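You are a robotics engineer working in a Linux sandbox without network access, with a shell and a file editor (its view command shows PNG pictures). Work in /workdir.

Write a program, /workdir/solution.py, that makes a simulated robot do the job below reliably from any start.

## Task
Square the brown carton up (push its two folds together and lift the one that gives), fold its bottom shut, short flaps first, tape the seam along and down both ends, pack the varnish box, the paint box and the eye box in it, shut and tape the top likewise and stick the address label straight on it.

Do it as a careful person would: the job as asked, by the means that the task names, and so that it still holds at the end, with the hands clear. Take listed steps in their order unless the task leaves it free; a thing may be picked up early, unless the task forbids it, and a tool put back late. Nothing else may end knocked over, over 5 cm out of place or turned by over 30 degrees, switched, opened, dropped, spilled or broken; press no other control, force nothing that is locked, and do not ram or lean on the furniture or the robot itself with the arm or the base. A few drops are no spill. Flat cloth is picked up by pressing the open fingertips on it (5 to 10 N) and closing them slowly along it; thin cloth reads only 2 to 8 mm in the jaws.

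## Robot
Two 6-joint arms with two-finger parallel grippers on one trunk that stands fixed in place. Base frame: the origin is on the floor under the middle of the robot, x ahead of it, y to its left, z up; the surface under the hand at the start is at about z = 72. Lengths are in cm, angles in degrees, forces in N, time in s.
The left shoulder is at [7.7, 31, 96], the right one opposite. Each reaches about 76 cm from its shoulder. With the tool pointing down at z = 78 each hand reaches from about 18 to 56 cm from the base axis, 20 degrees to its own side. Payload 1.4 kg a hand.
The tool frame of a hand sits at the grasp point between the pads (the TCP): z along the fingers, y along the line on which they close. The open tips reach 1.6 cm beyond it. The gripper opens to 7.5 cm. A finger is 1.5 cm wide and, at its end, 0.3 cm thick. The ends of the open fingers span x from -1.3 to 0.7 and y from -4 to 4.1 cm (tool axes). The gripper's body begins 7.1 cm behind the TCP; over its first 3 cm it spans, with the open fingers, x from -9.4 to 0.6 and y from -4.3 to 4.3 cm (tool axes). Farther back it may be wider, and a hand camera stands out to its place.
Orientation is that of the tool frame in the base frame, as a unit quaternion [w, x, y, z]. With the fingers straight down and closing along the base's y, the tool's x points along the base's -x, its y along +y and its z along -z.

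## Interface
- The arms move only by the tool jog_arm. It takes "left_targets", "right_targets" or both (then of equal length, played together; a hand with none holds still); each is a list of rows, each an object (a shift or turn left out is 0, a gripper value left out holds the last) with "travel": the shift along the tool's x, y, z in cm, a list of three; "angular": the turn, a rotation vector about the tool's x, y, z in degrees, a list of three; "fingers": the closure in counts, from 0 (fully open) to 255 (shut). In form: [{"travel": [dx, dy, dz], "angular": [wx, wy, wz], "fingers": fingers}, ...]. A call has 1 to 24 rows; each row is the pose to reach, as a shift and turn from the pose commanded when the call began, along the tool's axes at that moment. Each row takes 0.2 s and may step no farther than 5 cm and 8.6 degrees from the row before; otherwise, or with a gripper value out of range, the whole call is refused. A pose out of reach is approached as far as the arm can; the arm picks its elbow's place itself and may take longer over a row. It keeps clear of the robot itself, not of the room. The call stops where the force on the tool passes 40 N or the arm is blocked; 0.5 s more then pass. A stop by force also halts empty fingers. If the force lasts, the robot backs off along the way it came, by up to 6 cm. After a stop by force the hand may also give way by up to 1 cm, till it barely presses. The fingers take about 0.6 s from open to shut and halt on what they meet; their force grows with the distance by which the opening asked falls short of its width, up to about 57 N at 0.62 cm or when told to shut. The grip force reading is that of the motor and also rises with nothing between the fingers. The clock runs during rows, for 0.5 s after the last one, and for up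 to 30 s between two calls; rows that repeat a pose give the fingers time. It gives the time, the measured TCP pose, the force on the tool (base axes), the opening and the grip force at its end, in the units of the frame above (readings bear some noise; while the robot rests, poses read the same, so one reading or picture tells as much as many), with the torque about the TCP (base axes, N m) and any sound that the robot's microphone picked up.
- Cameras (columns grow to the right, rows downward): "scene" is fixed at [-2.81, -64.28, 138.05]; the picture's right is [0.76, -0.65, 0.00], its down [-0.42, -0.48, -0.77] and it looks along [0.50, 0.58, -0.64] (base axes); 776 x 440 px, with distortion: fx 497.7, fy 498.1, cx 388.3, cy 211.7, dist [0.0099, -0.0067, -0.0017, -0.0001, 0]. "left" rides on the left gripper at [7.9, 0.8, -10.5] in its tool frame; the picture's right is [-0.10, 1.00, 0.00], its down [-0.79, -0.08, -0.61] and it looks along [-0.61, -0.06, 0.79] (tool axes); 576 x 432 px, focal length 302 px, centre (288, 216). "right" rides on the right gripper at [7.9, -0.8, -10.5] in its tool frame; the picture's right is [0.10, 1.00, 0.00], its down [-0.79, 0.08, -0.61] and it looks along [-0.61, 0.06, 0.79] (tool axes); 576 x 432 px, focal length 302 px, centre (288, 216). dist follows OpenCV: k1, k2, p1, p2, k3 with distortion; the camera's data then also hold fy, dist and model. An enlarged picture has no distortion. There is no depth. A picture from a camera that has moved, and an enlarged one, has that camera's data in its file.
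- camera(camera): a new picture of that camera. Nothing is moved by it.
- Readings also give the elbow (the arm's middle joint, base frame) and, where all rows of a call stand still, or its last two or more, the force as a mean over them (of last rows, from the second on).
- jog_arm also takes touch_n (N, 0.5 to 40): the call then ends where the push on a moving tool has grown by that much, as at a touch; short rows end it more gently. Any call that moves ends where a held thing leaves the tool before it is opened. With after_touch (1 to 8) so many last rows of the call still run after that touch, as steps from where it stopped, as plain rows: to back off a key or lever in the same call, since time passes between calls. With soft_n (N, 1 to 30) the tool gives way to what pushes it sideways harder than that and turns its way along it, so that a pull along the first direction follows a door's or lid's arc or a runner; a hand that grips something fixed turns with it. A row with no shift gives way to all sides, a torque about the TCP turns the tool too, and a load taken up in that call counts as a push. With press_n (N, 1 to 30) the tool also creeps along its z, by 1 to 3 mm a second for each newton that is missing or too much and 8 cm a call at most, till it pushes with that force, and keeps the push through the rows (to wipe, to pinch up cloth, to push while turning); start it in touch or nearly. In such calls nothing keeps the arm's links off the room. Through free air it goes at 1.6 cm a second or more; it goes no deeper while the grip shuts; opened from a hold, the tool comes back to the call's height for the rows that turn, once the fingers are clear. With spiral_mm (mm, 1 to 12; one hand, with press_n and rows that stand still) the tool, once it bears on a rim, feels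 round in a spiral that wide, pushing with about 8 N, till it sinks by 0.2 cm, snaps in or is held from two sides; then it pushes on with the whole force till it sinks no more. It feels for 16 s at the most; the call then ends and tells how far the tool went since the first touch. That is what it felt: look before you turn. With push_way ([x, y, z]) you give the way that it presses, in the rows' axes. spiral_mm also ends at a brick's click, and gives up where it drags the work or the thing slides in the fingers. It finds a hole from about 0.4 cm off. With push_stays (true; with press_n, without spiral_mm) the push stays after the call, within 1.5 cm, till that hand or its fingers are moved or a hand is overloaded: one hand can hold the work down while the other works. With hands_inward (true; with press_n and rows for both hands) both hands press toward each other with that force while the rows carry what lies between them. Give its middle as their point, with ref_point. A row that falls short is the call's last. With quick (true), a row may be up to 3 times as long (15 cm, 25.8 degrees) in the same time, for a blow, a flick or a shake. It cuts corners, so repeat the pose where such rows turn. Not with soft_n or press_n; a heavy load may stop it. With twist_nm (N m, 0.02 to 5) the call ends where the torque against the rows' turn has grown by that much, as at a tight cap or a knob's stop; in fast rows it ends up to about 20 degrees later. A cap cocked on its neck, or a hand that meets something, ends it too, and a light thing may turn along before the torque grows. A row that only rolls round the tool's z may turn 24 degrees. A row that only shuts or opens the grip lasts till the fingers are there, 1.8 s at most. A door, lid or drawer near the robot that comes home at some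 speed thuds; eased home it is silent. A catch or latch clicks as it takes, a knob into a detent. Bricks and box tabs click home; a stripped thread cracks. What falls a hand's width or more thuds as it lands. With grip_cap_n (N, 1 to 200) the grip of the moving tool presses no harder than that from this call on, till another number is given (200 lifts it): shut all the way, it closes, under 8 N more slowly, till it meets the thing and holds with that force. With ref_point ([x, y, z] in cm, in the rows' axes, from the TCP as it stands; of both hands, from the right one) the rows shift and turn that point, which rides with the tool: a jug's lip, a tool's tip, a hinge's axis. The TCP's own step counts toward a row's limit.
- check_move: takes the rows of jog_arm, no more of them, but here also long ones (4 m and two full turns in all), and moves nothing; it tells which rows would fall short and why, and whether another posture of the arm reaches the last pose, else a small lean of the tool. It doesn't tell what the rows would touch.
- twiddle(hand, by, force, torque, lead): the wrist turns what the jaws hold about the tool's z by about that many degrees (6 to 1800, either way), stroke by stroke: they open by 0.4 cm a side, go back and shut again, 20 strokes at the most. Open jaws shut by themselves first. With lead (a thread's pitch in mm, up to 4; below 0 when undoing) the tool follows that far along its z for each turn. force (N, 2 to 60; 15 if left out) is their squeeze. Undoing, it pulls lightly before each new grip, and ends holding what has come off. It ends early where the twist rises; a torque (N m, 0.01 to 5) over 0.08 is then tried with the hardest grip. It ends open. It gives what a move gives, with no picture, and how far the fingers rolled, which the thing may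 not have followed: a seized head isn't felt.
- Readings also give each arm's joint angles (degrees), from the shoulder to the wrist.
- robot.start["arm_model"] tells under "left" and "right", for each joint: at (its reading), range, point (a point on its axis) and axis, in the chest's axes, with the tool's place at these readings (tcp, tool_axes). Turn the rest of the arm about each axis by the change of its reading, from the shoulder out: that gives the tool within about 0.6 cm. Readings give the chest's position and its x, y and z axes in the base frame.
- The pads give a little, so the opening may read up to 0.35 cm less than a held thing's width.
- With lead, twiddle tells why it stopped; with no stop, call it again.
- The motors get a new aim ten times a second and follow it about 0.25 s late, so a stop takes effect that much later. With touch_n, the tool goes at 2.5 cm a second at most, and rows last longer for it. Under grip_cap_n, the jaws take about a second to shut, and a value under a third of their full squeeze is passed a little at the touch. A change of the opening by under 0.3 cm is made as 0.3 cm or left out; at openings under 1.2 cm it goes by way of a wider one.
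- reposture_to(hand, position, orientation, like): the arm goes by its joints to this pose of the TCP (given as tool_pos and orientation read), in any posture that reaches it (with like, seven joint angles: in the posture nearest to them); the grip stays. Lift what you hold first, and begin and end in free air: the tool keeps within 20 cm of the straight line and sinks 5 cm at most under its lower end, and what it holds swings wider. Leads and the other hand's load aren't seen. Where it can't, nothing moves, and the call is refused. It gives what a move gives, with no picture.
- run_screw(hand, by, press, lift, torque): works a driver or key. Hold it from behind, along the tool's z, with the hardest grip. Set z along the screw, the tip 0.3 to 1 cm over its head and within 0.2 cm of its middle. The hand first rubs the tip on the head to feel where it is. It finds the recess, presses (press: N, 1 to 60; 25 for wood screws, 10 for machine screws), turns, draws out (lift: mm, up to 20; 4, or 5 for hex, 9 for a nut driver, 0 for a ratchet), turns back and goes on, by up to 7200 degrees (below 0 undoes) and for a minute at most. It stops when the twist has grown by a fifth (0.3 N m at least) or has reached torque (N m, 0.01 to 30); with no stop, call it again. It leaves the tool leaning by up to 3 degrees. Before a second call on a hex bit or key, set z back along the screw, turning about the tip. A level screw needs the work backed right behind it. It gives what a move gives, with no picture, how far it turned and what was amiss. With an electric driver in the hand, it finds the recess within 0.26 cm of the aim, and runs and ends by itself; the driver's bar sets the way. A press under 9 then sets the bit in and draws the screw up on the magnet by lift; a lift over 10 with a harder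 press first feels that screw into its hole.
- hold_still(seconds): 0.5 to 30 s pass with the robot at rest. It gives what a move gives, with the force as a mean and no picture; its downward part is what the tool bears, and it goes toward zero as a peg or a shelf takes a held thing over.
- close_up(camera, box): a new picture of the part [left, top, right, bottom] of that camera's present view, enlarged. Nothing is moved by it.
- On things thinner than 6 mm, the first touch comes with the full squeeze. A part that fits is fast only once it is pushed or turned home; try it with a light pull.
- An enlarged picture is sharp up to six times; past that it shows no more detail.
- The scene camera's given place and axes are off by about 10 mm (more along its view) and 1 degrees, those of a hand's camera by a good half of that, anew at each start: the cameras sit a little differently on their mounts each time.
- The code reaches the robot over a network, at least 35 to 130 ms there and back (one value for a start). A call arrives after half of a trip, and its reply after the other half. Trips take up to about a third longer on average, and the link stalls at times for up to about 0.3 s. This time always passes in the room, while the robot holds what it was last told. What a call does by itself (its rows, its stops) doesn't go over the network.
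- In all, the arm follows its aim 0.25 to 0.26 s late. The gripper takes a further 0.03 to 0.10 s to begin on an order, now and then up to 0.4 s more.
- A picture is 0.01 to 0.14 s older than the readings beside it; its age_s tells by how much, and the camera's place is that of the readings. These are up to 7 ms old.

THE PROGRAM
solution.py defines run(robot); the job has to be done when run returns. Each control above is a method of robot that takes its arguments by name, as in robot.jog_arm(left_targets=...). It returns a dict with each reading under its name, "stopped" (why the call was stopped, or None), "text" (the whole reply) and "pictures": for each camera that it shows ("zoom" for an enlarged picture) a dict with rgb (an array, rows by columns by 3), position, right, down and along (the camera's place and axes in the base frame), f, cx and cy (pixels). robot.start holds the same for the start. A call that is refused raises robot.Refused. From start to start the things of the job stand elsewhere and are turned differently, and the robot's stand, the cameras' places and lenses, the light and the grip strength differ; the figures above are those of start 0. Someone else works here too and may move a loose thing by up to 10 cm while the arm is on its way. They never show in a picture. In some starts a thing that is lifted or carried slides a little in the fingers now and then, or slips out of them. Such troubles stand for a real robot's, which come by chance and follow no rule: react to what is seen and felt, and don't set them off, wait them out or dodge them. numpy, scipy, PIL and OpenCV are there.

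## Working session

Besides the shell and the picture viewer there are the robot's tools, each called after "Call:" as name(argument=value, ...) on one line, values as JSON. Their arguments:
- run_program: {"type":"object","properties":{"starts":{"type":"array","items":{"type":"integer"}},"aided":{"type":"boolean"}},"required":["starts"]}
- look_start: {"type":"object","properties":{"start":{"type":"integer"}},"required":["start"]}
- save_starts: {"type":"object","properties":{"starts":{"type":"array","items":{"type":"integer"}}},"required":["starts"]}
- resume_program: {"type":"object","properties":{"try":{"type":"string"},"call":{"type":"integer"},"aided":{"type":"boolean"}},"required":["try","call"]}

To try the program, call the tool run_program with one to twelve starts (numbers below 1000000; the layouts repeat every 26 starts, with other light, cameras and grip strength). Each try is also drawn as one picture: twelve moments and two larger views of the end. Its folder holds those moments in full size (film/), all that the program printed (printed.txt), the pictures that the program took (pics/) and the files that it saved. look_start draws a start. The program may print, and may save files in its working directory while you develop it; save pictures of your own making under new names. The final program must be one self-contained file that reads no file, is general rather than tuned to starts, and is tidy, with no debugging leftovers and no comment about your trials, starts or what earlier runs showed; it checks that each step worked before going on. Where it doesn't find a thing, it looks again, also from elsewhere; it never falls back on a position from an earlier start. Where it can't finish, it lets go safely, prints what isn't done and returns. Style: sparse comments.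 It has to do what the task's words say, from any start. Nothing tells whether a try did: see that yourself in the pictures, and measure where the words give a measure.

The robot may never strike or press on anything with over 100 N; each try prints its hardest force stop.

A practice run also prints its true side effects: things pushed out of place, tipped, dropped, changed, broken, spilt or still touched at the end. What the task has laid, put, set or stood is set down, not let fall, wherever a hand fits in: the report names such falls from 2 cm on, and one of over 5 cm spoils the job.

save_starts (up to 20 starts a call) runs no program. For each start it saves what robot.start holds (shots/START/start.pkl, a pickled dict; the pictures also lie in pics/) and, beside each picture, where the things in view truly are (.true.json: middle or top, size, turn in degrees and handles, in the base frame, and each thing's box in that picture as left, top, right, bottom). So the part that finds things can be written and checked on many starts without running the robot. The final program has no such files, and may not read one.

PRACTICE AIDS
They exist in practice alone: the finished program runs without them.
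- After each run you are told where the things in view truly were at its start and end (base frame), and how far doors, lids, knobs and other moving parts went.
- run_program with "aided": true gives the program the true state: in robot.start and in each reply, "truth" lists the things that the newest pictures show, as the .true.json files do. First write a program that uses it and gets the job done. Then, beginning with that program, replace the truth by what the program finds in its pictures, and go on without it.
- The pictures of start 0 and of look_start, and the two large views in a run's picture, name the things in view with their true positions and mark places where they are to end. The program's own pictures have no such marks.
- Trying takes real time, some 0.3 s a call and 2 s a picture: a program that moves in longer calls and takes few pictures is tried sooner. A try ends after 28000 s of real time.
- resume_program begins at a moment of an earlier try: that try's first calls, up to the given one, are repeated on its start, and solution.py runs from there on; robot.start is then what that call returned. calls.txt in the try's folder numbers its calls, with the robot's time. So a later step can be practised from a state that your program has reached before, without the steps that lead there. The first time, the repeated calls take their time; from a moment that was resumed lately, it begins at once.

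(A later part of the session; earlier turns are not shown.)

```bash
cd /workdir && cat src/a_kin.py src/b_plan.py
```

```text
import math
from dataclasses import dataclass, replace

import cv2
import numpy as np
from scipy.sparse import coo_matrix
from scipy.sparse.csgraph import connected_components
from scipy.spatial.transform import Rotation

X, Y, Z = EYE = np.eye(3)
HANDS = ('left', 'right')
SIDE = dict(left=1.0, right=-1.0)
OTHER = dict(left='right', right='left', near='far', far='near')
TABLE = 72.0


class Halt(Exception):
    """A step cannot be finished."""


# ---------------------------------------------------------------- geometry

def vec(*parts):
    return np.stack(np.broadcast_arrays(*parts), -1).astype(float)


def norm(v):
    return np.linalg.norm(v, axis=-1)


def unit(v):
    return np.asarray(v, float) / norm(v)[..., None]


def sin(deg):
    return np.sin(np.radians(deg))


def cos(deg):
    return np.cos(np.radians(deg))


def angle(y, x):
    return np.degrees(np.arctan2(y, x))


def wrap(deg, period=360):
    return (deg + period / 2) % period - period / 2


def heading(v):
    return angle(v[..., 1], v[..., 0])


def rot(axis, deg):
    K, deg = np.cross(EYE, unit(axis)), np.asarray(deg, float)[..., None, None]
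    return EYE + sin(deg) * K + (1 - cos(deg)) * (K @ K)


def pose(p=(0, 0, 0), R=EYE):
    p = np.asarray(p, float)
    T = np.zeros(np.broadcast_shapes(p.shape[:-1], R.shape[:-2]) + (4, 4))
    T[..., :3, :3], T[..., :3, 3], T[..., 3, 3] = R, p, 1
    return T


def spin(axis, deg):
    return pose(R=rot(axis, deg))


def motion(x):
    return pose(x[..., :3], Rotation.from_rotvec(x[..., 3:6], degrees=True).as_matrix())


def flat(x, y, yaw, z=TABLE):
    return pose(vec(x, y, z), rot(Z, yaw))


def axes(z, x):
    z = unit(z)
    x = unit(x - (x * z).sum(-1, keepdims=True) * z)
    return np.stack(np.broadcast_arrays(x, np.cross(z, x), z), -1)


def inv(T):
    R = np.swapaxes(T[..., :3, :3], -1, -2)
    return pose(-(R @ T[..., :3, 3:])[..., 0], R)


def apply(T, P):
    """One pose on many points, or many poses on one point."""
    return (T[..., :3, :3] @ np.asarray(P, float)[..., None])[..., 0] + T[..., :3, 3]


def shifted(T, d):
    return pose(T[..., :3, 3] + d, T[..., :3, :3])


def turn_vector(R):
    return Rotation.from_matrix(R).as_rotvec(degrees=True)


def apart(A, B):
    c = ((A[..., :3, :3] * B[..., :3, :3]).sum((-1, -2)) - 1) / 2
    return norm(A[..., :3, 3] - B[..., :3, 3]), np.degrees(np.arccos(np.clip(c, -1, 1)))


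def blend(A, B, t):
    w = np.radians(turn_vector(A[:3, :3].T @ B[:3, :3]))
    return pose(A[:3, 3] + t * (B[:3, 3] - A[:3, 3]), A[:3, :3] @ cv2.Rodrigues(w * t)[0])


def grid(*ranges):
    return [m.ravel() for m in np.meshgrid(*ranges, indexing='ij')]


# -------------------------------------------------------------- kinematics

LOW = vec(-148, -88, 2, -88, 2, -118)
HIGH = vec(173, 118, 175, 88, 178, 118)
HAND0 = np.array([[0, 0, 1.0], [0, 1, 0], [-1, 0, 0]])
WRIST_TO_TCP = vec(4.4, 0, 16.63)
UPPER, FORE = 26.4, math.hypot(24.5, 6)
TIP = vec(0, 0, 1.6)
DOWN = np.diag([-1.0, 1, -1])
SHOULDER = {h: vec(6, 30 * SIDE[h], 96) for h in HANDS}
ERRORS = {}  # by hand: the arm's true base pose and its joints' zero offsets


def tip_at(p, R, point=TIP):
    return pose(p - R @ point, R)


def ideal_chain(hand, q):
    """The TCP pose, and a point on each joint's axis with its direction, as the robot reckons them."""
    s = SIDE[hand]
    a, b, c, d, e, f = np.moveaxis(q, -1, 0)
    R1 = rot(Z, -s * a)
    p1 = SHOULDER[hand] + 0 * R1[..., 0]
    p2 = p1 + 2 * R1[..., 0]
    p3 = p2 + R1 @ rot(Y, b) @ Z * UPPER
    p4 = p3 + R1 @ rot(Y, b + c - 90) @ vec(24.5, 0, 6)
    R4 = R1 @ rot(Y, b + c + d - 90)
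    p5 = p4 + 7.4 * R4[..., 0]
    R = R4 @ rot(Z, s * (e - 90)) @ rot(X, -s * f) @ HAND0
    ways = [-s * R1[..., 2], R1[..., 1], R1[..., 1], R1[..., 1], s * R4[..., 2], -s * R[..., 2]]
    return pose(p5 + R @ WRIST_TO_TCP, R), np.stack([p1, p2, p3, p4, p5, p5], -2), np.stack(ways, -2)


def ideal_inverse(hand, T):
    """Joint angles, and how much farther the arm could stretch."""
    s = SIDE[hand]
    w = apply(T, -WRIST_TO_TCP) - SHOULDER[hand]
    yaw = heading(w)
    M = rot(Z, -yaw) @ T[..., :3, :3] @ HAND0.T
    pitch, roll = angle(-M[..., 2, 0], M[..., 0, 0]), angle(-M[..., 1, 2], M[..., 1, 1])
    side = np.degrees(np.arcsin(np.clip(M[..., 1, 0], -1, 1)))
    r, h = norm(w[..., :2]) - 2 - 7.4 * cos(pitch), w[..., 2] + 7.4 * sin(pitch)
    d = np.hypot(r, h)
    bend = np.degrees(np.arccos(np.clip((d * d - UPPER ** 2 - FORE ** 2) / (2 * UPPER * FORE), -1, 1)))
    q2, q3 = angle(r, h) - angle(FORE * sin(bend), UPPER + FORE * cos(bend)), bend + angle(6, 24.5)
    return vec(-s * yaw, q2, q3, pitch - q2 - q3 + 90, 90 + s * side, -s * roll), UPPER + FORE - 0.3 - d


def chain(hand, q):
    """Like ideal_chain, but where the calibrated arm truly is."""
    base, zero = ERRORS[hand]
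    T, at, ways = ideal_chain(hand, q + zero)
    return base @ T, apply(base, at), ways @ base[:3, :3].T


def forward(hand, q):
    return chain(hand, q)[0]


def inverse(hand, T):
    """Motor angles, and their least distance from a limit (negative: out of reach)."""
    base, zero = ERRORS[hand]
    q, slack = ideal_inverse(hand, inv(base) @ T)
    q = q - zero
    return q, np.minimum(np.minimum(q - LOW, HIGH - q).min(-1), slack * 8)


def leverage(hand, q, point):
    """Joint torques (N m) per newton at a point given in the tool frame."""
    T, at, ways = chain(hand, q)
    return np.cross(ways, apply(T, point) - at) / 100


# --------------------------------------------------------------- clearance

OUT_OF_REACH = 200


def block(T, size, radius=0.0):
    """An obstacle: a box round the origin of T, grown by a radius."""
    return inv(T), vec(*size) / 2, radius


def rod_block(a, b, radius):
    return block(pose((a + b) / 2, axes(b - a + 1e-6, vec(1, 0.37, 0.21))), (0, 0, norm(b - a)), radius)


def beads(rods):
    """Balls (x, y, z, radius) strung along rods."""
    return np.concatenate([np.linspace([*a, r], [*b, r], math.ceil(norm(b - a) / max(1.4, 1.2 * r)) + 1) for a, b, r in rods])


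def finger_rods(gap):
    return [(vec(x0, s * (gap / 2 + y0), z0), vec(x1, s * (gap / 2 + y1), z1), r) for s in (-1, 1) for x0, y0, z0, x1, y1, z1, r in
            ((0.2, 0.1, 1.3, 0.2, 1.0, -6.5, 0.45), (-0.8, 0.1, 1.3, -4.4, 0.7, -3.4, 0.45), (-4.4, 0.6, -3.6, -8.8, 0.8, -6.2, 0.7))]


BODY_RODS = [(vec(x, -3.1, -8.4), vec(x, 3.1, -8.4), 1.6) for x in (-0.9, -4.4, -8.2)] + [
    (vec(-4.4, 0, -11.5), vec(-4.4, 0, -16.6), 3.6), (vec(-1, 0, -13), vec(7, 0, -13), 0.9), (vec(8.6, 0, -11.2), vec(8.6, 0, -12.2), 1.8)]
ROOM = [block(pose(vec(50, 0, TABLE - 20)), (200, 300, 40)), block(pose(vec(-7, 0, 88.5)), (40, 84, 4)), rod_block(vec(-5, 0, 90), vec(0, 0, 150), 5)]


def link_rods(hand, at, ways):
    """Upper arm, forearm, wrist and its motor."""
    p2, p3, p4, p5 = (at[..., i, :] for i in (1, 2, 3, 4))
    up, out = np.cross(unit(p4 - p3), ways[..., 2, :]), SIDE[hand] * ways[..., 4, :]
    return [(p2 + (p3 - p2) * 0.4, p3, 4.6), (p3 + 5.5 * up, p4, 4.0), (p4, p5, 3.6), (p5, p5 + 6 * out, 3.4)]


def arm_blocks(hand, q, gap, load=()):
    T, at, ways = chain(hand, q)
    rods = [(apply(T, a), apply(T, b), r) for a, b, r in finger_rods(gap) + BODY_RODS + list(load)]
    return [rod_block(a, b, r + 1.5) for a, b, r in rods + link_rods(hand, at, ways)]


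def distance(points, radii, blocks):
    """The least gap between each set of balls and the blocks."""
    P = points.reshape(-1, 3).astype(np.float32).T
    low, high = P.min(1), P.max(1)
    least = np.full(P.shape[1], 10, np.float32)
    for T, half, radius in blocks:
        if (np.abs(apply(T, (low + high) / 2)) - np.abs(T[:3, :3]) @ (high - low) / 2 - half).max() > 10 + radius:
            continue
        d = np.abs(T[:3, :3].astype(np.float32) @ P + T[:3, 3:].astype(np.float32)) - half[:, None].astype(np.float32)
        least = np.minimum(least, np.sqrt((np.maximum(d, 0) ** 2).sum(0)) + np.minimum(d.max(0), 0) - np.float32(radius))
    return (least.reshape(points.shape[:-1]) - radii).min(-1)


def clearance(hand, q, gap, avoid, work=(), load=()):
    """How far the arm stays from `avoid`, and all but its fingers and their load from `work` and the room."""
    T, at, ways = chain(hand, q)
    place = lambda balls: balls[:, :3] @ np.swapaxes(T[..., :3, :3], -1, -2) + T[..., None, :3, 3]
    body, ends = beads(BODY_RODS), beads(finger_rods(gap) + list(load))
    links = [(a + t * (b - a), r) for (a, b, r), n in zip(link_rods(hand, at, ways), (4, 6, 3, 3)) for t in np.linspace(0, 1, n)]
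    points = np.concatenate([place(body), np.stack([p for p, _ in links], -2)], -2)
    radii = np.concatenate([body[:, 3], [r for _, r in links]])
    return np.minimum(distance(points, radii, [*avoid, *work, *ROOM]), distance(place(ends), ends[:, 3], avoid))


def strain(hand, poses):
    """Joint angles for sets of poses, and a cost of each set that grows toward the limits of reach."""
    q, room = inverse(hand, poses)
    room = room.min(-1)
    return q, (np.maximum(8 - room, 0) / 3) ** 2 + OUT_OF_REACH * (room < 0.5)


def best_path(paths, cost, gap, avoid, work=(), load=(), margin=2.5):
    """Of the candidate paths (by hand, N x M poses), the one that best joins low cost with reach and clearance, and its score."""
    solved = {h: strain(h, poses) for h, poses in paths.items()}
    score = cost + sum(more for _, more in solved.values())
    best, least = 0, np.inf
    order = np.argsort(score)
    for first in range(0, min(len(order), 3000), 100):
        batch = order[first:first + 100]
        if score[batch[0]] >= least:
            break
        total = score[batch] + sum(2 * (np.maximum(margin - clearance(h, q[batch], gap, avoid, work, load), 0) ** 2).max(1) for h, (q, _) in solved.items())
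        if total.min() < least:
            best, least = batch[total.argmin()], total.min()
    return best, least


def swept(hand, poses, gap=0.0, load=()):
    return [b for q in inverse(hand, np.array(poses))[0] for b in arm_blocks(hand, q, gap, load)]


def leanings(tilts, step=30, roll_step=20):
    """Tool orientations that lean from straight down."""
    tilt, way, roll = grid(tilts, np.arange(0, 360, step), np.arange(0, 360, roll_step))
    keep = (tilt > 0) | (way == 0)
    return (rot(Z, way) @ rot(Y, -tilt) @ rot(Z, roll - way) @ DOWN)[keep]


def joint_steps(a, b):
    return np.max(np.abs(b - a) / (4.5, 4.5, 4.5, 7, 7, 9), -1)


def route(hand, start, goal, gap, avoid, load=(), margin=3.5):
    """Joint angles to pass on the way from start to goal."""
    rng = np.random.default_rng(0)
    t = np.linspace(0, 1, 13)[:, None]
    avoid = [*avoid, *ROOM]
    tight = clearance(hand, np.array([start, goal]), gap, avoid, load=load) - 0.3
    ends = forward(hand, np.array([start, goal]))
    best, least = None, np.inf
    for stops, count in ((0, 1), (1, 120), (2, 150), (2, 150), (3, 150)):
        along = np.sort(rng.uniform(0, 1, (count, stops, 1)), 1)
        T = forward(hand, start + along * (goal - start) + rng.normal(size=(count, stops, 6)) * rng.uniform(0, 25, (count, 1, 1)))
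        via = inverse(hand, shifted(T, rng.uniform(0, 16, (count, stops, 1)) * Z))[0]
        via = np.clip(via, LOW + (5, 5, 28, 5, 5, 5), HIGH - 5)
        ways = np.concatenate([np.tile(start, (count, 1, 1)), via, np.tile(goal, (count, 1, 1))], 1)
        q = (ways[:, :-1, None] * (1 - t) + ways[:, 1:, None] * t).reshape(count, -1, 6)
        d, a = apart(forward(hand, q)[:, :, None], ends)
        need = np.minimum(margin, (tight + 0.25 * (d + a / 8)).min(-1))
        short = np.maximum(need - clearance(hand, q, gap, avoid, load=load), 0).max(1)
        cost = joint_steps(ways[:, :-1], ways[:, 1:]).sum(1) + 40 * short
        if cost.min() < least:
            best, least, lack = ways[cost.argmin()], cost.min(), short[cost.argmin()]
        if lack < 0.3:
            break
    return best, lack
```

```bash
cd /workdir && cat src/c_rig.py src/d_sight.py
```

```text
# ------------------------------------------------------------------ motion

STIFFNESS = np.radians(vec(80, 80, 80, 10, 10, 10))
NO_FORCE = np.zeros(3)


class Arm:
    """One arm. Its soft joints are commanded ahead by their friction and by the load they are to bear."""

    def __init__(self, hand, reading):
        self.hand = hand
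        self.empty()
        self.read(reading)
        self.restart()

    def empty(self):
        self.held, self.load, self.weight = None, [], 0.0
        self.point = self.weight_at = TIP

    def take(self, thing, grip):
        """Note that the hand holds a thing, with this pose in the thing's frame."""
        self.held, self.grip, self.weight = thing, grip, thing.weight
        self.load = [(*apply(inv(grip), [a, b]), r) for a, b, r in thing.rods]
        self.weight_at = (self.load[0][0] + self.load[0][1]) / 2

    def read(self, reading):
        h = self.hand
        self.reported = pose(reading[h + '_tool_pos'], Rotation.from_quat(reading[h + '_orientation'], scalar_first=True).as_matrix())
        self.angles = ideal_inverse(h, self.reported)[0]
        self.gap = reading[h + '_finger_gap']

    def restart(self):
        self.q = self.sent = self.angles
        self.force, self.drag = NO_FORCE, np.zeros(6)

    @property
    def at(self):
        return forward(self.hand, self.angles)

    @property
    def aim(self):
        return forward(self.hand, self.q)

    @property
    def tip(self):
        return apply(self.at, self.point)

    def lead(self, q):
        reach = norm((chain(self.hand, q)[1][4] - SHOULDER[self.hand])[:2])
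        friction = vec(0.25, 0.02 * reach, 0.62, 0.5, 0.38, 0.36)
        return friction * self.drag + vec(0, 0.05, -0.2, 0, 0, 0) + leverage(self.hand, q, self.weight_at) @ Z * self.weight / STIFFNESS

    def command(self, T, force):
        q, room = inverse(self.hand, T)
        if room < -1.5:
            raise Halt(f'the {self.hand} hand cannot reach its work')
        self.drag = np.clip(self.drag + (q - self.q) / 0.12, -1, 1)
        self.q, self.force = q, force
        q = np.clip(q + self.lead(q) + leverage(self.hand, q, self.point) @ force / STIFFNESS, LOW + 0.3, HIGH - 0.3)
        q[2] = max(q[2], 26)
        return q

    def felt(self):
        """The force that the work point exerts, from how far the joints are held back."""
        lag = self.sent - self.angles - self.lead(self.angles)
        return np.linalg.lstsq(leverage(self.hand, self.angles, self.point) / STIFFNESS[:, None], lag, rcond=None)[0]


class Rig:
    def __init__(self, robot):
        self.robot = robot
        ERRORS.update({h: (pose(), np.zeros(6)) for h in HANDS})
        self.arms = {h: Arm(h, robot.start) for h in HANDS}
        self.left, self.right = self.arms['left'], self.arms['right']

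    def call(self, name, **args):
        reply = getattr(self.robot, name)(**args)
        if 'left_tool_pos' in reply:
            for arm in self.arms.values():
                arm.read(reply)
        return reply

    def follow(self, paths, gaps=None, **options):
        """Play equally long lists of (pose, force), a row each. True if nothing stopped them."""
        rows = {h: [self.arms[h].sent] for h in paths}
        for steps in zip(*paths.values()):
            goal = {h: self.arms[h].command(*step) for h, step in zip(paths, steps)}
            spans = [apart(forward(h, rows[h][-1]), forward(h, goal[h])) for h in paths]
            parts = max(1, *(math.ceil(max(d / 4.3, a / 7.6)) for d, a in spans))
            for h in paths:
                rows[h] += list(np.linspace(rows[h][-1], goal[h], parts + 1)[1:])
        for first in range(1, len(next(iter(rows.values()))), 24):
            args = dict(options)
            for h in paths:
                arm, poses = self.arms[h], ideal_chain(h, np.array(rows[h][first - 1:first + 24]))[0]
                grip = {'fingers': int(round(255 * (1 - gaps[h] / 7.5)))} if gaps and h in gaps else {}
                args[h + '_targets'] = [dict(travel=D[:3, 3].tolist(), angular=turn_vector(D[:3, :3]).tolist(), **grip)
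                                        for D in inv(poses[0]) @ poses[1:]]
                arm.sent = rows[h][:first + 24][-1]
            if self.call('jog_arm', **args)['stopped']:
                for h in paths:
                    self.arms[h].restart()
                return False
        return True

    def line(self, goals, forces=None, step=2.5, turn=6.0, rest=0, **options):
        """Straight moves, with the forces ramped along them."""
        forces = forces or {}
        count = 1
        for h, T in goals.items():
            d, a = apart(self.arms[h].aim, T)
            count = max(count, math.ceil(max(d / step, a / turn, np.linalg.norm(forces.get(h, NO_FORCE) - self.arms[h].force) / 4)))
        ts = [(i + 1) / count for i in range(count)] + [1] * rest
        return self.follow({h: [(blend(self.arms[h].aim, T, t), self.arms[h].force * (1 - t) + forces.get(h, NO_FORCE) * t) for t in ts]
                            for h, T in goals.items()}, **options)

    def other(self, hand):
        arm = self.arms[OTHER[hand]]
        return arm_blocks(arm.hand, arm.q, arm.gap, arm.load)

    def choose(self, hand, paths, cost, gap, avoid, work=(), margin=2.5):
        best, score = best_path({hand: paths}, cost, gap, avoid, work, self.arms[hand].load, margin)
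        if score >= OUT_OF_REACH:
            raise Halt(f'the {hand} hand cannot reach its work')
        return best

    def travel(self, hand, T, avoid, gap=None, pace=1.0):
        """A move through free air."""
        arm = self.arms[hand]
        way, self.lack = route(hand, arm.q, inverse(hand, T)[0], max(arm.gap, gap or 0), [*avoid, *self.other(hand)], arm.load)
        qs = np.concatenate([np.linspace(a, b, math.ceil(joint_steps(a, b) / pace) + 2)[1:] for a, b in zip(way, way[1:])])
        if not self.follow({hand: [(P, NO_FORCE) for P in [*forward(hand, qs[:-1]), T]]}, None if gap is None else {hand: gap}):
            raise Halt(f'the {hand} hand was stopped on its way')

    def grip(self, hand, gap, rows=4, **options):
        arm = self.arms[hand]
        return self.follow({hand: [(arm.aim, arm.force)] * rows}, {hand: gap}, **options)


# ------------------------------------------------------------------- sight

def corners(low, high):
    return vec(*grid(*zip(low, high)))


def arm_hulls(hand, q, gap):
    """Point sets whose hulls cover the gripper, and those that cover the rest of the arm."""
    T, at, ways = chain(hand, q)
    finger = np.concatenate([corners((-1.5, -0.25, 1), (0.9, 0.55, 1.85)), corners((-5, -0.25, -5), (0.9, 2.9, -4)), corners((-9.5, -0.25, -7), (0.9, 2, -6))])
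    gripper = [(finger + Y * gap / 2) * (1, s, 1) for s in (-1, 1)] + [corners((-10, -5.5, -10), (1.6, 5.5, -6.3))]
    rods = [(apply(T, a), apply(T, b), r) for a, b, r in BODY_RODS[3:]] + link_rods(hand, at, ways) + [(at[0] - 6 * Z, at[2], 5.0)]
    return [apply(T, P) for P in gripper], [rod_hull(*rod) for rod in rods]


def rod_hull(a, b, radius):
    T, half, _ = rod_block(a, b, 0)
    return apply(inv(T), corners(-half - radius, half + radius))


class View:
    """A picture without distortion, the pose of its camera, and where the robot hides the room."""

    def __init__(self, camera, picture, arms):
        self.camera, self.f, self.centre = camera, picture['f'], vec(picture['cx'], picture['cy']) - 0.5
        self.rgb = np.ascontiguousarray(picture['rgb'], np.uint8)
        if picture.get('dist') is not None:
            lens = lambda fy: np.array([[self.f, 0, self.centre[0]], [0, fy, self.centre[1]], [0, 0, 1]])
            self.rgb = cv2.undistort(self.rgb, lens(picture['fy']), np.asarray(picture['dist'], float), None, lens(self.f))
        self.reported = pose(picture['position'], Rotation.from_matrix(np.transpose([picture[k] for k in ('right', 'down', 'along')])).as_matrix())
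        self.arms = {h: (arm.angles, arm.gap, arm.load) for h, arm in arms.items()}
        if camera in HANDS:
            self.mount = inv(arms[camera].reported) @ self.reported

    def place(self, mounts):
        given, error = mounts[self.camera]
        self.pose = self.reported @ error
        if self.camera in HANDS:
            self.q = ideal_inverse(self.camera, self.reported @ inv(given))[0]
            self.pose = forward(self.camera, self.q) @ given @ error
        hulls = [corners((-27, -42, 86), (13, 42, 90.5))]
        for h, (q, gap, load) in self.arms.items():
            gripper, rest = arm_hulls(h, q, gap)
            hulls += gripper + rest * (h != self.camera) + [rod_hull(*apply(forward(h, q), [a, b]), r) for a, b, r in load]
        self.free = self.cover(hulls) == 0
        return self

    def project(self, P):
        d = (P - self.pose[:3, 3]) @ self.pose[:3, :3]
        return d[..., :2] / np.maximum(d[..., 2:], 0.5) * self.f + self.centre, d[..., 2]

    def cover(self, hulls):
        mask = np.zeros(self.rgb.shape[:2], np.uint8)
        for P in hulls:
            px, depth = self.project(np.concatenate([P, ((P + P[:, None]) / 2).reshape(-1, 3)]))
            if (depth > 1).any():
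                cv2.fillConvexPoly(mask, cv2.convexHull(px[depth > 1].round().astype(np.int32)), 1)
        return mask

    def sample(self, image, P):
        """The image's values at these points, and which of them are in view."""
        px, depth = self.project(P)
        size = vec(*self.free.shape[::-1]) - 1
        u, v = np.moveaxis(np.clip(px, 0, size).round().astype(int), -1, 0)
        return image[v, u], self.free[v, u] & (depth > 1) & ((px >= 0) & (px <= size)).all(-1)


# ------------------------------------------------------------- calibration

ARM_SPREAD = np.repeat([1, 2.5, 1.5, 1, 0.5, 0.5], 3)
SPREAD = np.concatenate([ARM_SPREAD, ARM_SPREAD, (1, 1, 1.5, 1, 1, 1)])


def features(view):
    keep = cv2.erode(view.free.astype(np.uint8), np.ones((9, 9), np.uint8))
    points, looks = cv2.SIFT_create(1500, contrastThreshold=0.02, enable_precise_upscale=True).detectAndCompute(cv2.cvtColor(view.rgb, cv2.COLOR_RGB2GRAY), keep)
    if len(points) < 2:
        return np.tile(Z, (2, 1)), np.zeros((2, 128), np.float32)
    xy = (np.array([p.pt for p in points]) - view.centre) / view.f
    return unit(vec(*xy.T, 1)), np.sqrt(looks / looks.sum(1, keepdims=True))


def matches(A, B, first, second, slack, ratio):
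    """Features of two pictures that look alike and fit the cameras' poses A and B."""
    t, a, b = unit(A[:3, 3] - B[:3, 3]), first[0] @ A[:3, :3].T, second[0] @ B[:3, :3].T
    possible = (np.abs(unit(np.cross(t, a)) @ b.T) < slack) & (b @ t > (a @ t)[:, None] - slack)
    D = np.where(possible, 2 - 2 * first[1] @ second[1].T, 4)
    i, j, (best, next_best) = np.arange(len(D)), D.argmin(1), np.partition(D, 1, 1)[:, :2].T
    i = i[(D.argmin(0)[j] == i) & (best < ratio ** 2 * next_best) & (best < 0.3)]
    if slack > 0.05 and len(i) >= 10:
        rays = first[0][i], second[0][j[i]]
        agree = cv2.findEssentialMat(*(r[:, :2] / r[:, 2:] for r in rays), EYE, cv2.RANSAC, 0.999, 1 / 300)[1]
        i = i[:0] if agree is None else i[agree[:, 0] > 0]
    i = i[:len(i) * (len(i) >= 10)]
    return i, j[i]


def triangulate(C, rays, track, weights):
    """The points that the rays of each track meet in, and the rays' misses in pixels."""
    way, eye = np.einsum('nij,nj->ni', C[:, :3, :3], rays), C[:, :3, 3]
    across, near = EYE - way[:, :, None] * way[:, None], np.ones(len(way))
    total = coo_matrix((weights, (track, np.arange(len(way))))).tocsr()
    for _ in range(2):
        A = (total @ (across.reshape(-1, 9) * near[:, None])).reshape(-1, 3, 3) + 1e-10 * EYE
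        points = np.linalg.solve(A, (total @ (np.einsum('nij,nj->ni', across, eye) * near[:, None]))[..., None])[..., 0]
        d = np.einsum('nji,nj->ni', C[:, :3, :3], points[track] - eye)
        near = 1 / np.maximum((d * d).sum(1), 100)
    return points, (d[:, :2] / np.maximum(d[:, 2:], 5) - rays[:, :2] / rays[:, 2:]) * 300


def calibrate(views, mounts):
    """Bundle adjustment of the arms' and cameras' errors. Gives the points that were seen."""
    found = [features(v) for v in views]
    first = np.cumsum([0] + [len(rays) for rays, _ in found])
    owner, rays = np.repeat(np.arange(len(views)), np.diff(first)), np.concatenate([rays for rays, _ in found])
    reported = np.array([v.reported for v in views])

    def adopt(x):
        mounts['scene'] = None, motion(x[-6:])
        C = reported @ mounts['scene'][1]
        for h, y in zip(HANDS, x[:-6].reshape(2, -1)):
            ERRORS[h] = pose(SHOULDER[h]) @ motion(y[6:12]) @ pose(-SHOULDER[h]), y[:6]
            mounts[h] = mounts[h][0], motion(y[12:])
            own = [v.camera == h for v in views]
            C[own] = forward(h, np.array([v.q for v in views if v.camera == h])) @ mounts[h][0] @ mounts[h][1]
        return C

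    x = 0 * SPREAD
    for slack, ratio, scales in ((0.25, 0.8, (30, 20, 12, 8, 5, 3, 2)), (0.012, 0.7, (3, 2, 1.5, 1)), (0.006, 0.7, (1.5, 1, 1))):
        C = adopt(x)
        links = np.concatenate([np.array(matches(C[i], C[j], found[i], found[j], slack, ratio)) + first[[i, j], None]
                                for i in range(len(views)) for j in range(i) if norm(C[i, :3, 3] - C[j, :3, 3]) > 3], 1)
        label = connected_components(coo_matrix((np.ones(links.shape[1]), tuple(links)), (first[-1],) * 2), directed=False)[1]
        length, distinct = np.bincount(label), np.bincount(np.unique(label * 100 + owner) // 100)
        keep = ((length == distinct) & (length >= 2 + (slack < 0.05)))[label]
        if keep.sum() < 200:
            raise Halt('the cameras see too little to calibrate the arms')
        track, weights = np.unique(label[keep], return_inverse=True)[1], np.ones(keep.sum())
        for scale in scales:
            solve = lambda x: triangulate(adopt(x)[owner[keep]], rays[keep], track, weights ** (slack < 0.05))
            for _ in range(3):
                weights = (1 + (norm(solve(x)[1]) / scale) ** 2) ** -(1.0 + (scale < 2))
            points, miss = solve(x)
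            w = np.repeat(np.sqrt(weights), 2) / scale
            J = np.stack([(solve(x + d)[1] - miss).ravel() * w * 1000 for d in np.eye(len(x)) / 1000], 1)
            x = x - np.linalg.solve(J.T @ J + np.diag(SPREAD ** -2.0), J.T @ (miss.ravel() * w) + x / SPREAD ** 2)
    adopt(x)
    return points[np.bincount(track, weights) > 2.5]
```

```bash
cd /workdir && cat src/e_fit.py src/f_world.py
```

```text
# ----------------------------------------------------------- model fitting

# Log red over green, log blue over green and log brightness, against the table's grey; then their spreads.
COLOURS = dict(card=(0.21, -0.33, -0.2, 0.06, 0.09, 0.5), purple=(0.22, 0.45, -0.1, 0.12, 0.2, 0.5), salmon=(0.38, -0.17, 0.05, 0.1, 0.07, 0.4),
               teal=(-0.55, 0.03, -0.1, 0.22, 0.05, 0.5), red=(0.95, -0.15, -0.6, 0.2, 0.15, 0.5), orange=(0.45, -0.75, -0.4, 0.12, 0.2, 0.5),
               white=(0.02, -0.06, 0.5, 0.06, 0.08, 0.14), dark=(-0.04, 0.03, -1.1, 0.12, 0.12, 0.35), grey=(0, 0, -0.1, 0.06, 0.08, 0.25),
               wall=(0.07, -0.24, 0.35, 0.04, 0.08, 0.3), floor=(0.08, -0.38, -0.4, 0.04, 0.1, 0.4), green=(-0.19, -0.18, -0.1, 0.06, 0.07, 0.4),
               blue=(-0.28, 0.17, -0.1, 0.08, 0.06, 0.4))


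def tones(rgb):
    L = np.log(rgb.astype(np.float32) + 6)
    return np.stack([L[..., 0] - L[..., 1], L[..., 2] - L[..., 1], L.mean(-1)], -1)


def table_grey(views):
    points = vec(*grid(np.arange(30, 64, 1.5), np.arange(-66, 36, 1.5), [TABLE]))
    seen = np.concatenate([values[ok] for values, ok in (v.sample(tones(v.rgb), points) for v in views)])
    grey = np.median(seen, 0) * Z
    for reach in (0.2, 0.12, 0.08):
        near = seen[norm((seen - grey) * (1, 1, 0.2)) < reach]
        grey = np.median(near, 0) if len(near) > 20 else grey
    return grey.astype(np.float32)


def likeness(tone, colour, unsure=()):
    """From 1 where a pixel has that colour to -1 where it has another, but 0 for the unsure ones."""
    cost = {n: (((tone - np.float32(c[:3])) / np.float32(c[3:])) ** 2).sum(-1) for n, c in COLOURS.items()}
    rival = np.minimum(np.min([c for n, c in cost.items() if n != colour], 0), 14)
    odds = np.clip((rival - cost[colour]) / 4, -1, 1)
    for n in unsure:
        odds = np.where(cost[n] <= rival, np.maximum(odds, 0), odds)
    return odds


class Patch:
    """The part of a view round some points, at about `grain` cm a pixel, ready to score outlines against."""

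    def __init__(self, view, points, colours, grain, hidden):
        px, depth = view.project(points)
        self.view, self.zoom = view, max(1, round(grain * view.f / max(np.median(depth), 10)))
        size = np.array(view.free.shape[::-1])
        self.low = np.clip(px.min(0) - 6, 0, size - 4 * self.zoom).astype(int)
        self.size = np.maximum((np.minimum(px.max(0) + 6, size) - self.low) // self.zoom, 4).astype(int)
        (u0, v0), (u1, v1) = self.low, self.low + self.size * self.zoom
        shrink = lambda image: cv2.resize(image[v0:v1, u0:u1].astype(np.float32), self.size, interpolation=cv2.INTER_AREA)
        tone, free = tones(cv2.GaussianBlur(shrink(view.rgb), (0, 0), 0.6)), shrink(view.free & (view.cover(hidden) == 0)) > 0.99
        self.cm = self.zoom * np.median(depth) / view.f
        self.odds = [(likeness(tone - view.grey, *c) * free).astype(np.float32) for c in colours]
        self.free, self.edges = free.astype(np.float32), []
        for axis in (0, 1):
            step = norm(np.diff(tone, axis=axis))
            step = step / (0.02 + cv2.GaussianBlur(step, (0, 0), 2.5))
            self.edges.append((step - cv2.GaussianBlur(step, (0, 0), 5) - 0.1) * (free[1:] & free[:-1] if axis == 0 else free[:, 1:] & free[:, :-1]))

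    def drawn(self, faces, ranks):
        """Maps of face numbers for N sets of faces. Faces seen from behind come first, then those seen from outside."""
        px = ((self.view.project(faces)[0] - self.low + 0.5) / self.zoom - 0.5) * 16
        facing = np.sign((np.cross(faces[:, :, 1] - faces[:, :, 0], faces[:, :, 2] - faces[:, :, 1]) * (self.view.pose[:3, 3] - faces[:, :, 0])).sum(-1))
        for polygons, order in zip(np.clip(px, -1e6, 1e6).round().astype(np.int32), np.argsort(facing * ranks, 1).tolist()):
            ids = np.zeros(self.size[::-1], np.uint8)
            for k in order:
                cv2.fillConvexPoly(ids, polygons[k], k + 1, cv2.LINE_8, 4)
            yield ids

    def score(self, parts):
        total = lambda image, mask: cv2.sumElems(cv2.copyTo(image, mask))[0]
        return sum(np.array([total(odds, ids) * self.cm ** 2 + 0.5 * self.cm * (total(self.edges[0], ids[1:] ^ ids[:-1]) + total(self.edges[1], ids[:, 1:] ^ ids[:, :-1]))
                             for ids in self.drawn(*part)]) for odds, part in zip(self.odds, parts))

    def areas(self, parts):
        """How many square cm of a model are in view, and the sum of their likeness."""
        masks = [next(self.drawn(*part)) > 0 for part in parts]
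        return sum(vec(self.free[m].sum(), odds[m].sum()) for m, odds in zip(masks, self.odds)) * self.cm ** 2


def fit(views, model, colours, guess, spread, grains=(0.6, 0.15), tries=300, hidden=(), scan=()):
    """The parameters with which a model best matches the views, the area of it in view and its mean likeness there."""
    rng = np.random.default_rng(0)
    guess, spread = np.array(guess, float), np.array(spread, float)
    best, cloud = guess, guess + spread * rng.uniform(-2, 2, (tries, len(guess)))
    for grain in grains:
        points = np.concatenate([faces.reshape(-1, 3) for faces, _ in model(cloud[:100])])
        points = np.concatenate([points + d for d in corners((-1, -1, -1), (1, 1, 1))])
        patches = [Patch(v, points, colours, grain, hidden) for v in views]

        def scores(P):
            parts = model(P)
            return sum(p.score(parts) for p in patches) - 0.5 * (((P - guess) / np.maximum(spread, 1e-9)) ** 2).sum(1)

        for turn in range(8):
            cloud = np.concatenate([cloud, [best]])
            elite = cloud[np.argsort(-scores(cloud))[:14]]
            best = elite[0]
            if turn == 3:
                for k in scan:
                    row = np.tile(best, (41, 1))
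                    row[1:, k] = guess[k] + spread[k] * np.linspace(-2, 2, 40)
                    moved = row[scores(row).argmax()] - best
                    best, elite = best + moved, elite + moved
            a, b = elite[rng.integers(0, 14, (2, 70))]
            cloud = elite[rng.integers(0, 3 + 4 * (turn < 2), 70)] + rng.uniform(0.2, 0.9, (70, 1)) * (a - b)
            cloud += rng.normal(size=cloud.shape) * np.minimum(spread, 6 * grain * 0.7 ** turn * steps(model, best)) * rng.uniform(0, 0.5, (70, 1))
        cloud = best + rng.normal(size=cloud.shape) * np.minimum(spread, 0.7 * grain * steps(model, best))
    area, like = sum(p.areas(model(best[None])) for p in patches)
    return best, area, like / max(area, 1)


def steps(model, x):
    """For each parameter, the change that moves the model's outline by 1 cm."""
    moves = [norm(faces[:-1] - faces[-1]).max((1, 2)) for faces, _ in model(x + np.eye(len(x) + 1, len(x)) * 0.01)]
    return 0.01 / np.maximum(np.max(moves, 0), 1e-6)


def showing(views, point, count):
    """The views that show the surroundings of a point best."""
    around = point + corners((-3, -3, 0), (3, 3, 2))
    worth = [v.sample(v.free, around)[1].mean() ** 2 * v.f * (v.pose[2, 3] - point[2]) / norm(v.pose[:3, 3] - point) ** 2 for v in views]
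    return [views[i] for i in np.argsort(worth)[::-1][:count] if worth[i] > 0]


def locate(views, colour, height, radius, ruled_out=()):
    """The places on the table where the views agree most on a colour, the likeliest first."""
    points = vec(*np.meshgrid(np.arange(10.0, 82), np.arange(-80.0, 55), indexing='ij'), TABLE + height)
    votes, seen = np.zeros((2,) + points.shape[:2])
    for v in views:
        tone, ok = v.sample(tones(v.rgb) - v.grey, points)
        votes, seen = votes + ok * (likeness(tone, *colour) + 0.5), seen + ok
    votes = cv2.GaussianBlur(votes / (seen + 0.5) * (distance(points[:, :, None], 0, ruled_out) > 0), (0, 0), radius)
    peaks = (votes == cv2.dilate(votes, np.ones((4 * radius + 1,) * 2, np.uint8))) & (votes >= votes.max() - 0.6 * abs(votes.max()))
    return points[peaks][np.argsort(-votes[peaks])[:3]]


# ------------------------------------------------------------------ shapes

def placed(T, faces):
    return faces @ np.swapaxes(T[:, None, :3, :3], -1, -2) + T[:, None, None, :3, 3]


def cuboid(low, high):
    return corners(low, high)[np.array([(0, 1, 3, 2), (4, 6, 7, 5), (0, 4, 5, 1), (2, 3, 7, 6), (0, 2, 6, 4), (1, 5, 7, 3)])]


def discs(x, y, radius, *heights):
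    around = np.arange(0, 360, 18)
    return np.array([vec(x + radius * cos(around), y + radius * sin(around), z) for z in heights])


class Thing:
    """A rigid thing, in a frame on the table under it: coloured parts to know it by, and bounds to keep off."""

    def __init__(self, name, low, high, parts=(), sign=None, yaws=None, bounds=None, **handling):
        self.name, self.low, self.high, self.sign, self.yaws = name, vec(*low), vec(*high), sign, yaws
        vars(self).update(handling)
        self.bounds = bounds or (pose((self.low + self.high) / 2), self.high - self.low)
        self.faces, self.colours = [p[0] for p in parts], [p[1:] for p in parts]
        self.at = None

    def model(self, frames):
        return lambda P: [(placed(frames(P), faces), 1 + np.arange(len(faces)) / 99) for faces in self.faces]

    def block(self):
        return block(self.at @ self.bounds[0], self.bounds[1])

    def hull(self):
        return apply(self.at, corners(self.low, self.high))

    def gaps(self, frames, blocks):
        """How far it would stand from the blocks in each of these frames."""
        outline = vec(*grid(*(np.linspace(a, b, math.ceil((b - a) / 2.5) + 1) for a, b in zip(self.low[:2], self.high[:2])), [self.high[2] / 2]))
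        return distance(apply(frames[:, None], outline), 0, blocks)

    def match(self, views, frames, guess, spread, least, **options):
        P, area, like = fit(views, self.model(frames), self.colours, guess, spread, **options)
        self.quality = area, like
        found = area > 0.4 * np.prod((self.high - self.low)[:2]) and like > least
        if found:
            self.at = frames(P[None])[0]
        return found

    def find(self, views, others=(), lift=0.0, spot=None):
        """Look for it all over the table. True if it was found."""
        part, (x, y, height), radius = self.sign
        frames = lambda P: flat(P[:, 0], P[:, 1], P[:, 2], TABLE + P[:, 3]) @ pose(vec(-x, -y, 0))
        least = 0.25
        for spot in locate(views, self.colours[part], height, radius, others) if spot is None else [spot]:
            shown = showing(views, spot, 7)
            if shown and self.match(shown, frames, (*spot[:2], self.yaws[0], 0), (radius / 2, radius / 2, self.yaws[1] / 2, lift), least):
                least = self.quality[1]
        return least > 0.25

    def track(self, views, hidden=()):
        """Look for it near where it was."""
        last = self.at
        return self.match(views, lambda P: last @ flat(*P.T, 0), (0, 0, 0), (1.5, 1.5, 8), 0.4, hidden=hidden)


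def box(name, colour, *size):
    low, high = vec(-size[0] / 2, -size[1] / 2, 0), vec(size[0] / 2, size[1] / 2, size[2])
    rods = [(vec(1.5 - size[0] / 2, 0, size[2] / 2), vec(size[0] / 2 - 1.5, 0, size[2] / 2), size[1] / 2 + 0.3)]
    return Thing(name, low, high, [(cuboid(low, high), colour, ('white', 'wall'))], (0, (0, 0, size[2] * 0.7), 2), (0, 90),
                 width=size[1], grip_height=max(2.6, size[2] - 1.1), squeeze=10, weight=0.5, rods=rods)


GUN_RODS = [(vec(3.4, 0.8, 2.9), vec(1.6, 0.4, 2.9), 2.9), (vec(-14.5, -1.7, 2.9), vec(-2.5, -1.7, 2.9), 1.9), (vec(8, -2.5, 2.9), vec(13, -4.5, 2.9), 2.6),
            *((vec(3.4 + 3 * cos(a), 0.8 + 3 * sin(a), 2.9), vec(3.4 + 3 * cos(a + 120), 0.8 + 3 * sin(a + 120), 2.9), 2.9) for a in (0, 120, 240))]


def things():
    slope = pose(vec(-9.65, 0, 0), rot(Y, 26.8))
    found = [Thing('flat carton', (-12.55, -18.1, 0), (12.55, 18.1, 1.2), [(cuboid((-12.55, -18.1, 0), (12.55, 18.1, 1.05)), 'card')], (0, (0, 0, 1), 8), (0, 50)),
             Thing('leaflet', (-9.65, -21, 0), (9.65, 21, 26.5), [(apply(slope, cuboid((0, -21, 0), (0, 21, 29.7))[:1]), 'white', ('card', 'wall', 'orange'))],
                   (0, (-3, 0, 13), 8), (0, 30), (slope @ pose(vec(3, 0, 13)), (9, 43, 34))),
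             Thing('label feeder', (-8.3, -6, 0), (5.9, 6, 7.5), [(cuboid((-8.3, -3.8, 7.5), (3.1, 3.8, 7.5))[5:], 'white', ('grey', 'dark')),
                                                                 (cuboid((-5, -6, 0), (5.9, 6, 7.3)), 'dark', ('white',))], (1, (0, 0, 3), 4), (0, 50)),
             Thing('tape gun', (-15.35, -6.25, 0), (15.35, 6.25, 5.8), [(cuboid((-15.35, -2.8, 1), (-2.5, -0.65, 4.7)), 'red'), (discs(3.4, 0.8, 5.45, 0.6, 5.3), 'orange', ('red',))],
                   (1, (3.4, 0.8, 3), 4), (0, 180), width=2.16, squeeze=200, weight=5.4, rods=GUN_RODS),
             box('varnish box', 'purple', 10.5, 4.3, 4.3), box('paint box', 'salmon', 9, 5, 3.2), box('eye box', 'teal', 6.2, 4, 2.8)]
    return {t.name: t for t in found}


def front_edge(views):
    """The x of the table's edge, from where the floor ends."""
    points = vec(*np.meshgrid(np.arange(8, 48, 0.25), np.arange(-60.0, 25), indexing='ij'), TABLE)
    floor, seen = np.zeros((2, len(points)))
    for v in views:
        tone, ok = v.sample(tones(v.rgb) - v.grey, points)
        on_table = np.maximum(likeness(tone, 'grey'), likeness(tone, 'card')) > 0
        floor, seen = floor + (ok & ~on_table).sum(1), seen + ok.sum(1)
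    return points[np.cumsum((floor - 0.45 * seen) / (seen + 20)).argmax(), 0, 0]


def levelling(places):
    """The motion that brings the plane through the things' feet to the table's height."""
    middle = places.mean(0)
    A = np.concatenate([vec(1, *(places - middle)[:, :2].T), np.diag([0, 12, 12])])
    rise, by_x, by_y = np.linalg.lstsq(A, np.r_[places[:, 2] - TABLE, 0, 0, 0], rcond=None)[0]
    return pose(middle) @ motion(vec(0, 0, -rise, *np.degrees([-by_y, by_x, 0]))) @ pose(-middle)


# Each wall's upper crease: its place from the middle of the tube, the way inward, and half its length.
HINGES = dict(near=(-7.7, 0, 5.1, 0, 10.5), far=(7.7, 0, 5.1, 180, 10.5), left=(0, 10.7, 4.7, -90, 7.5), right=(0, -10.7, 4.7, 90, 7.5))
FLAP = 7.5


@dataclass(frozen=True)
class Carton:
    """The opened carton. It stands on its lower flaps, or lies with its upper flaps toward the robot. Flap angles count from open."""
    x: float
    y: float
    yaw: float
    skew: float = 0.0
    near: float = 0.0
    far: float = 0.0
    left: float = 0.0
    right: float = 0.0
    lower: float = 0.0
    lying: bool = False

    @property
    def at(self):
        return flat(self.x, self.y, self.yaw)

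    @property
    def middle(self):
        if self.lying:
            return self.at @ pose(vec(0, 0, 0.35 + 7.5 * cos(self.skew)), rot(Y, -90))
        return self.at @ pose(vec(0, 0, 5.3 if self.lower else 12.6))

    @property
    def rim(self):
        return self.middle @ pose(5.1 * Z)

    def hinge(self, name):
        """A frame on a flap's crease, with x inward and z along the open flap."""
        x, y, z, inward, _ = HINGES[name]
        return self.middle @ flat(x * cos(self.skew), y + x * sin(self.skew), inward + self.skew * (x == 0), z)

    def panels(self, name):
        """A wall and its two flaps, each as the frame of its middle, its half sizes and its rank in the drawing order."""
        H, (_, _, z, _, half) = self.hinge(name), HINGES[name]
        rank = 1 + (name not in HANDS)
        return [(H @ pose(-z * Z), vec(0, half + 0.3, z), 3),
                (H @ spin(Y, getattr(self, name)) @ pose(FLAP / 2 * Z), vec(0, half - 0.4, FLAP / 2), rank),
                (H @ pose(-2 * z * Z) @ spin(Y, -self.lower) @ pose(-FLAP / 2 * Z), vec(0, half - 0.4, FLAP / 2), rank)]

    def blocks(self, flaps=HINGES):
        return [block(T, 2 * half + 0.4 * X) for name in HINGES for k, (T, half, _) in enumerate(self.panels(name)) if k != 1 or name in flaps]

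    def flap_blocks(self, but):
        return [block(T, 2 * half + 0.4 * X) for T, half, _ in (self.panels(name)[1] for name in HINGES if name != but)]

    def fitted(self, views, spreads, hidden=()):
        """The carton with these of its numbers fitted to the views, and how well it matches them."""
        quad = np.array([(0, -1, -1), (0, -1, 1), (0, 1, 1), (0, 1, -1)])

        def model(P):
            panels = [p for name in HINGES for p in replace(self, **dict(zip(spreads, P.T))).panels(name)]
            return [(np.stack([apply(T[:, None], quad * half - 0.15 * X) for T, half, _ in panels], 1), np.array([rank + k / 99 for k, (_, _, rank) in enumerate(panels)]))]

        P, area, like = fit(views, model, [('card', ('orange', 'white'))], [getattr(self, n) for n in spreads], list(spreads.values()), (0.7, 0.35, 0.18),
                            hidden=hidden, scan=[k for k, n in enumerate(spreads) if n in HINGES])
        return replace(self, **dict(zip(spreads, P))), like * (area > 150)


# --------------------------------------------------------------- the world

# Joint angles from which a hand's camera looks over the table with the arm well above it.
SURVEY = [(55, -50, 150, 44, 114, 81), (20, -45, 125, 45, 76, 99), (-1, 30, 70, 70, 36, 89), (-12, 42, 45, 79, 45, 94), (17, 33, 47, 73, 111, -83),
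          (20, 9, 80, 76, 91, -87), (36, 1, 142, -13, 129, -65), (-18, -6, 136, 12, 31, -58), (-33, -11, 140, 30, 38, -55), (10, -15, 110, 60, 90, 10),
          (-25, -10, 105, 65, 90, -10)]
REST = vec(-35, -25, 110, 70, 90, 0)
UNSEEN = [block(pose(vec(60, 0, 76)), (100, 200, 14)), block(pose(vec(80, 0, 86)), (60, 200, 28)), block(pose(vec(80, 0, 80)), (72, 200, 20))]
OTHER_WORK = block(pose(vec(50, 75, TABLE)), (100, 60, 10))
GAZE = pose(vec(7.9, 0, -10.5), rot(Y, -17))
BOXES = ('varnish box', 'paint box', 'eye box')


class World(Rig):
    """The robot with what it knows of the table."""

    def __init__(self, robot):
        super().__init__(robot)
        self.things, self.carton = things(), None
        self.gun, self.feeder, self.flat = (self.things[n] for n in ('tape gun', 'label feeder', 'flat carton'))
        self.boxes = [self.things[n] for n in BOXES]

    def shot(self, camera):
        return View(camera, self.call('camera', camera=camera)['pictures'][camera], self.arms)

    def picture(self, camera):
        view = self.shot(camera).place(self.mounts)
        view.grey = self.greys[camera]
        return view

    def clutter(self, *but):
        """Everything on the table except the opened carton."""
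        return [t.block() for t in self.things.values() if t.at is not None and t not in but] + [OTHER_WORK]

    def obstacles(self, *but):
        return self.clutter(*but) + (self.carton.blocks() if self.carton else [])

    def ruled_out(self, thing):
        return self.obstacles(thing) + [block(pose(vec(self.edge - 50, 0, TABLE)), (98, 300, 60))]

    def park(self, hand):
        self.travel(hand, forward(hand, REST), self.obstacles())

    def bring(self, goals, gaps):
        """Both hands to their poses, in an order in which neither is in the other's way."""
        room = {h: clearance(h, inverse(h, T)[0], gaps[h], self.other(h)) for h, T in goals.items()}
        first, second = sorted(goals, key=room.get, reverse=True)
        if room[first] < 2:
            self.park(second)
        for h in (first, second):
            self.travel(h, goals[h], self.obstacles(), gaps[h])

    def survey(self):
        """Calibrate the arms by the cameras and find the things of the job."""
        views = []
        self.travel('left', forward('left', REST), UNSEEN)
        for h in ('right', 'left'):
            for q in SURVEY:
                self.travel(h, forward(h, vec(*q)), UNSEEN)
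                views.append(self.shot(h))
            self.travel(h, forward(h, REST), UNSEEN)
        views.append(self.shot('scene'))
        own = {c: [v for v in views if v.camera == c] for c in (*HANDS, 'scene')}
        self.mounts = dict({h: (own[h][0].mount, pose()) for h in HANDS}, scene=(None, pose()))
        points = calibrate([v.place(self.mounts) for v in views], self.mounts)
        self.greys = {c: table_grey([v.place(self.mounts) for v in own[c]]) for c in own}
        for v in views:
            v.grey = self.greys[v.camera]
        self.edge = front_edge(views)
        high = points[(np.abs(points - vec(72, -15, 90.5)) < (28, 45, 9.5)).all(1)]
        for name, thing in self.things.items():
            spot = np.median(high, 0) if name == 'leaflet' and len(high) > 5 else None
            if not thing.find(views, self.ruled_out(thing), 0.6, spot):
                self.search(thing, 0.6)
        level = levelling(np.array([t.at[:3, 3] for n, t in self.things.items() if n != 'leaflet']))
        ERRORS.update({h: (level @ base, zero) for h, (base, zero) in ERRORS.items()})
        self.mounts['scene'] = None, inv(views[-1].reported) @ level @ views[-1].pose
        for thing in self.things.values():
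            T = level @ thing.at
            thing.at = flat(*T[:2, 3], heading(T[:3, 0]))

    def gaze(self, hand, target, avoid, height=60, away=38):
        """A pose from which the hand's camera sees the target past the fingers."""
        way, rise, roll, far = grid(np.arange(0, 360, 20), np.arange(35, 90, 10), np.arange(0, 360, 30), (away, away + 5))
        out = rot(Z, way) @ rot(Y, -rise) @ X
        poses = pose(target + far[:, None] * out, axes(-out, -Z + 0 * out) @ rot(Z, roll)) @ inv(GAZE)
        q = inverse(hand, poses)[0]
        cost = ((rise - height) / 12) ** 2 + (wrap(way - heading(SHOULDER[hand] - target)) * cos(rise) / 30) ** 2 + (q[:, 5] / 50) ** 2
        return poses[self.choose(hand, poses[:, None], cost + joint_steps(self.arms[hand].q, q) / 20, 7.5, avoid, margin=5)]

    def search(self, thing, lift=0.0):
        """Look for a thing from more and more places."""
        views, thing.at = [self.picture('scene')], None
        for x, y in ((42, 14), (42, -48), (42, -16), (50, 28), (52, -2), (30, 22), (30, -5), (52, -58)):
            hand = HANDS[y < -10]
            self.park(OTHER[hand])
            self.travel(hand, self.gaze(hand, vec(x, y, TABLE), self.obstacles() + UNSEEN[:1], 70), self.obstacles())
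            views.append(self.picture(hand))
            if thing.find(views, self.ruled_out(thing), lift):
                return
        raise Halt(f'the {thing.name} is not to be found')

    def views_of(self, target):
        """Pictures of a place by all three cameras."""
        sight = lambda eye, radius: [rod_block(eye + unit(target - eye) * 6, target, radius)]
        avoid = self.obstacles() + sight(vec(-3, -64, 138), 4)
        right = self.gaze('right', target, avoid, 78)
        left = self.gaze('left', target, avoid + swept('right', [right], 7.5) + sight(apply(right, GAZE[:3, 3]), 5), 50)
        self.bring(dict(left=left, right=right), dict(left=0, right=0))
        return [self.picture(c) for c in (*HANDS, 'scene')]

    def look(self, *flaps):
        """Measure the carton, with those of its flaps that may have moved."""
        views = self.views_of(self.carton.middle[:3, 3] + 4 * Z)
        for reach in (1, 3):
            spreads = dict(x=1.5 * reach, y=1.5 * reach, yaw=5 * reach, skew=6 * reach * (not self.carton.lower), **dict.fromkeys(flaps, 22))
            carton, like = self.carton.fitted(views, spreads)
            if like > 0.5:
                self.carton = carton
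                return carton
        raise Halt('the carton is not where it should be')

    def glance(self):
        """Follow a small move of the carton with the cameras where they are."""
        carton, like = self.carton.fitted([self.picture(c) for c in (*HANDS, 'scene')], dict(x=1, y=1, yaw=3))
        if like > 0.5:
            self.carton = carton
        return self.carton
```

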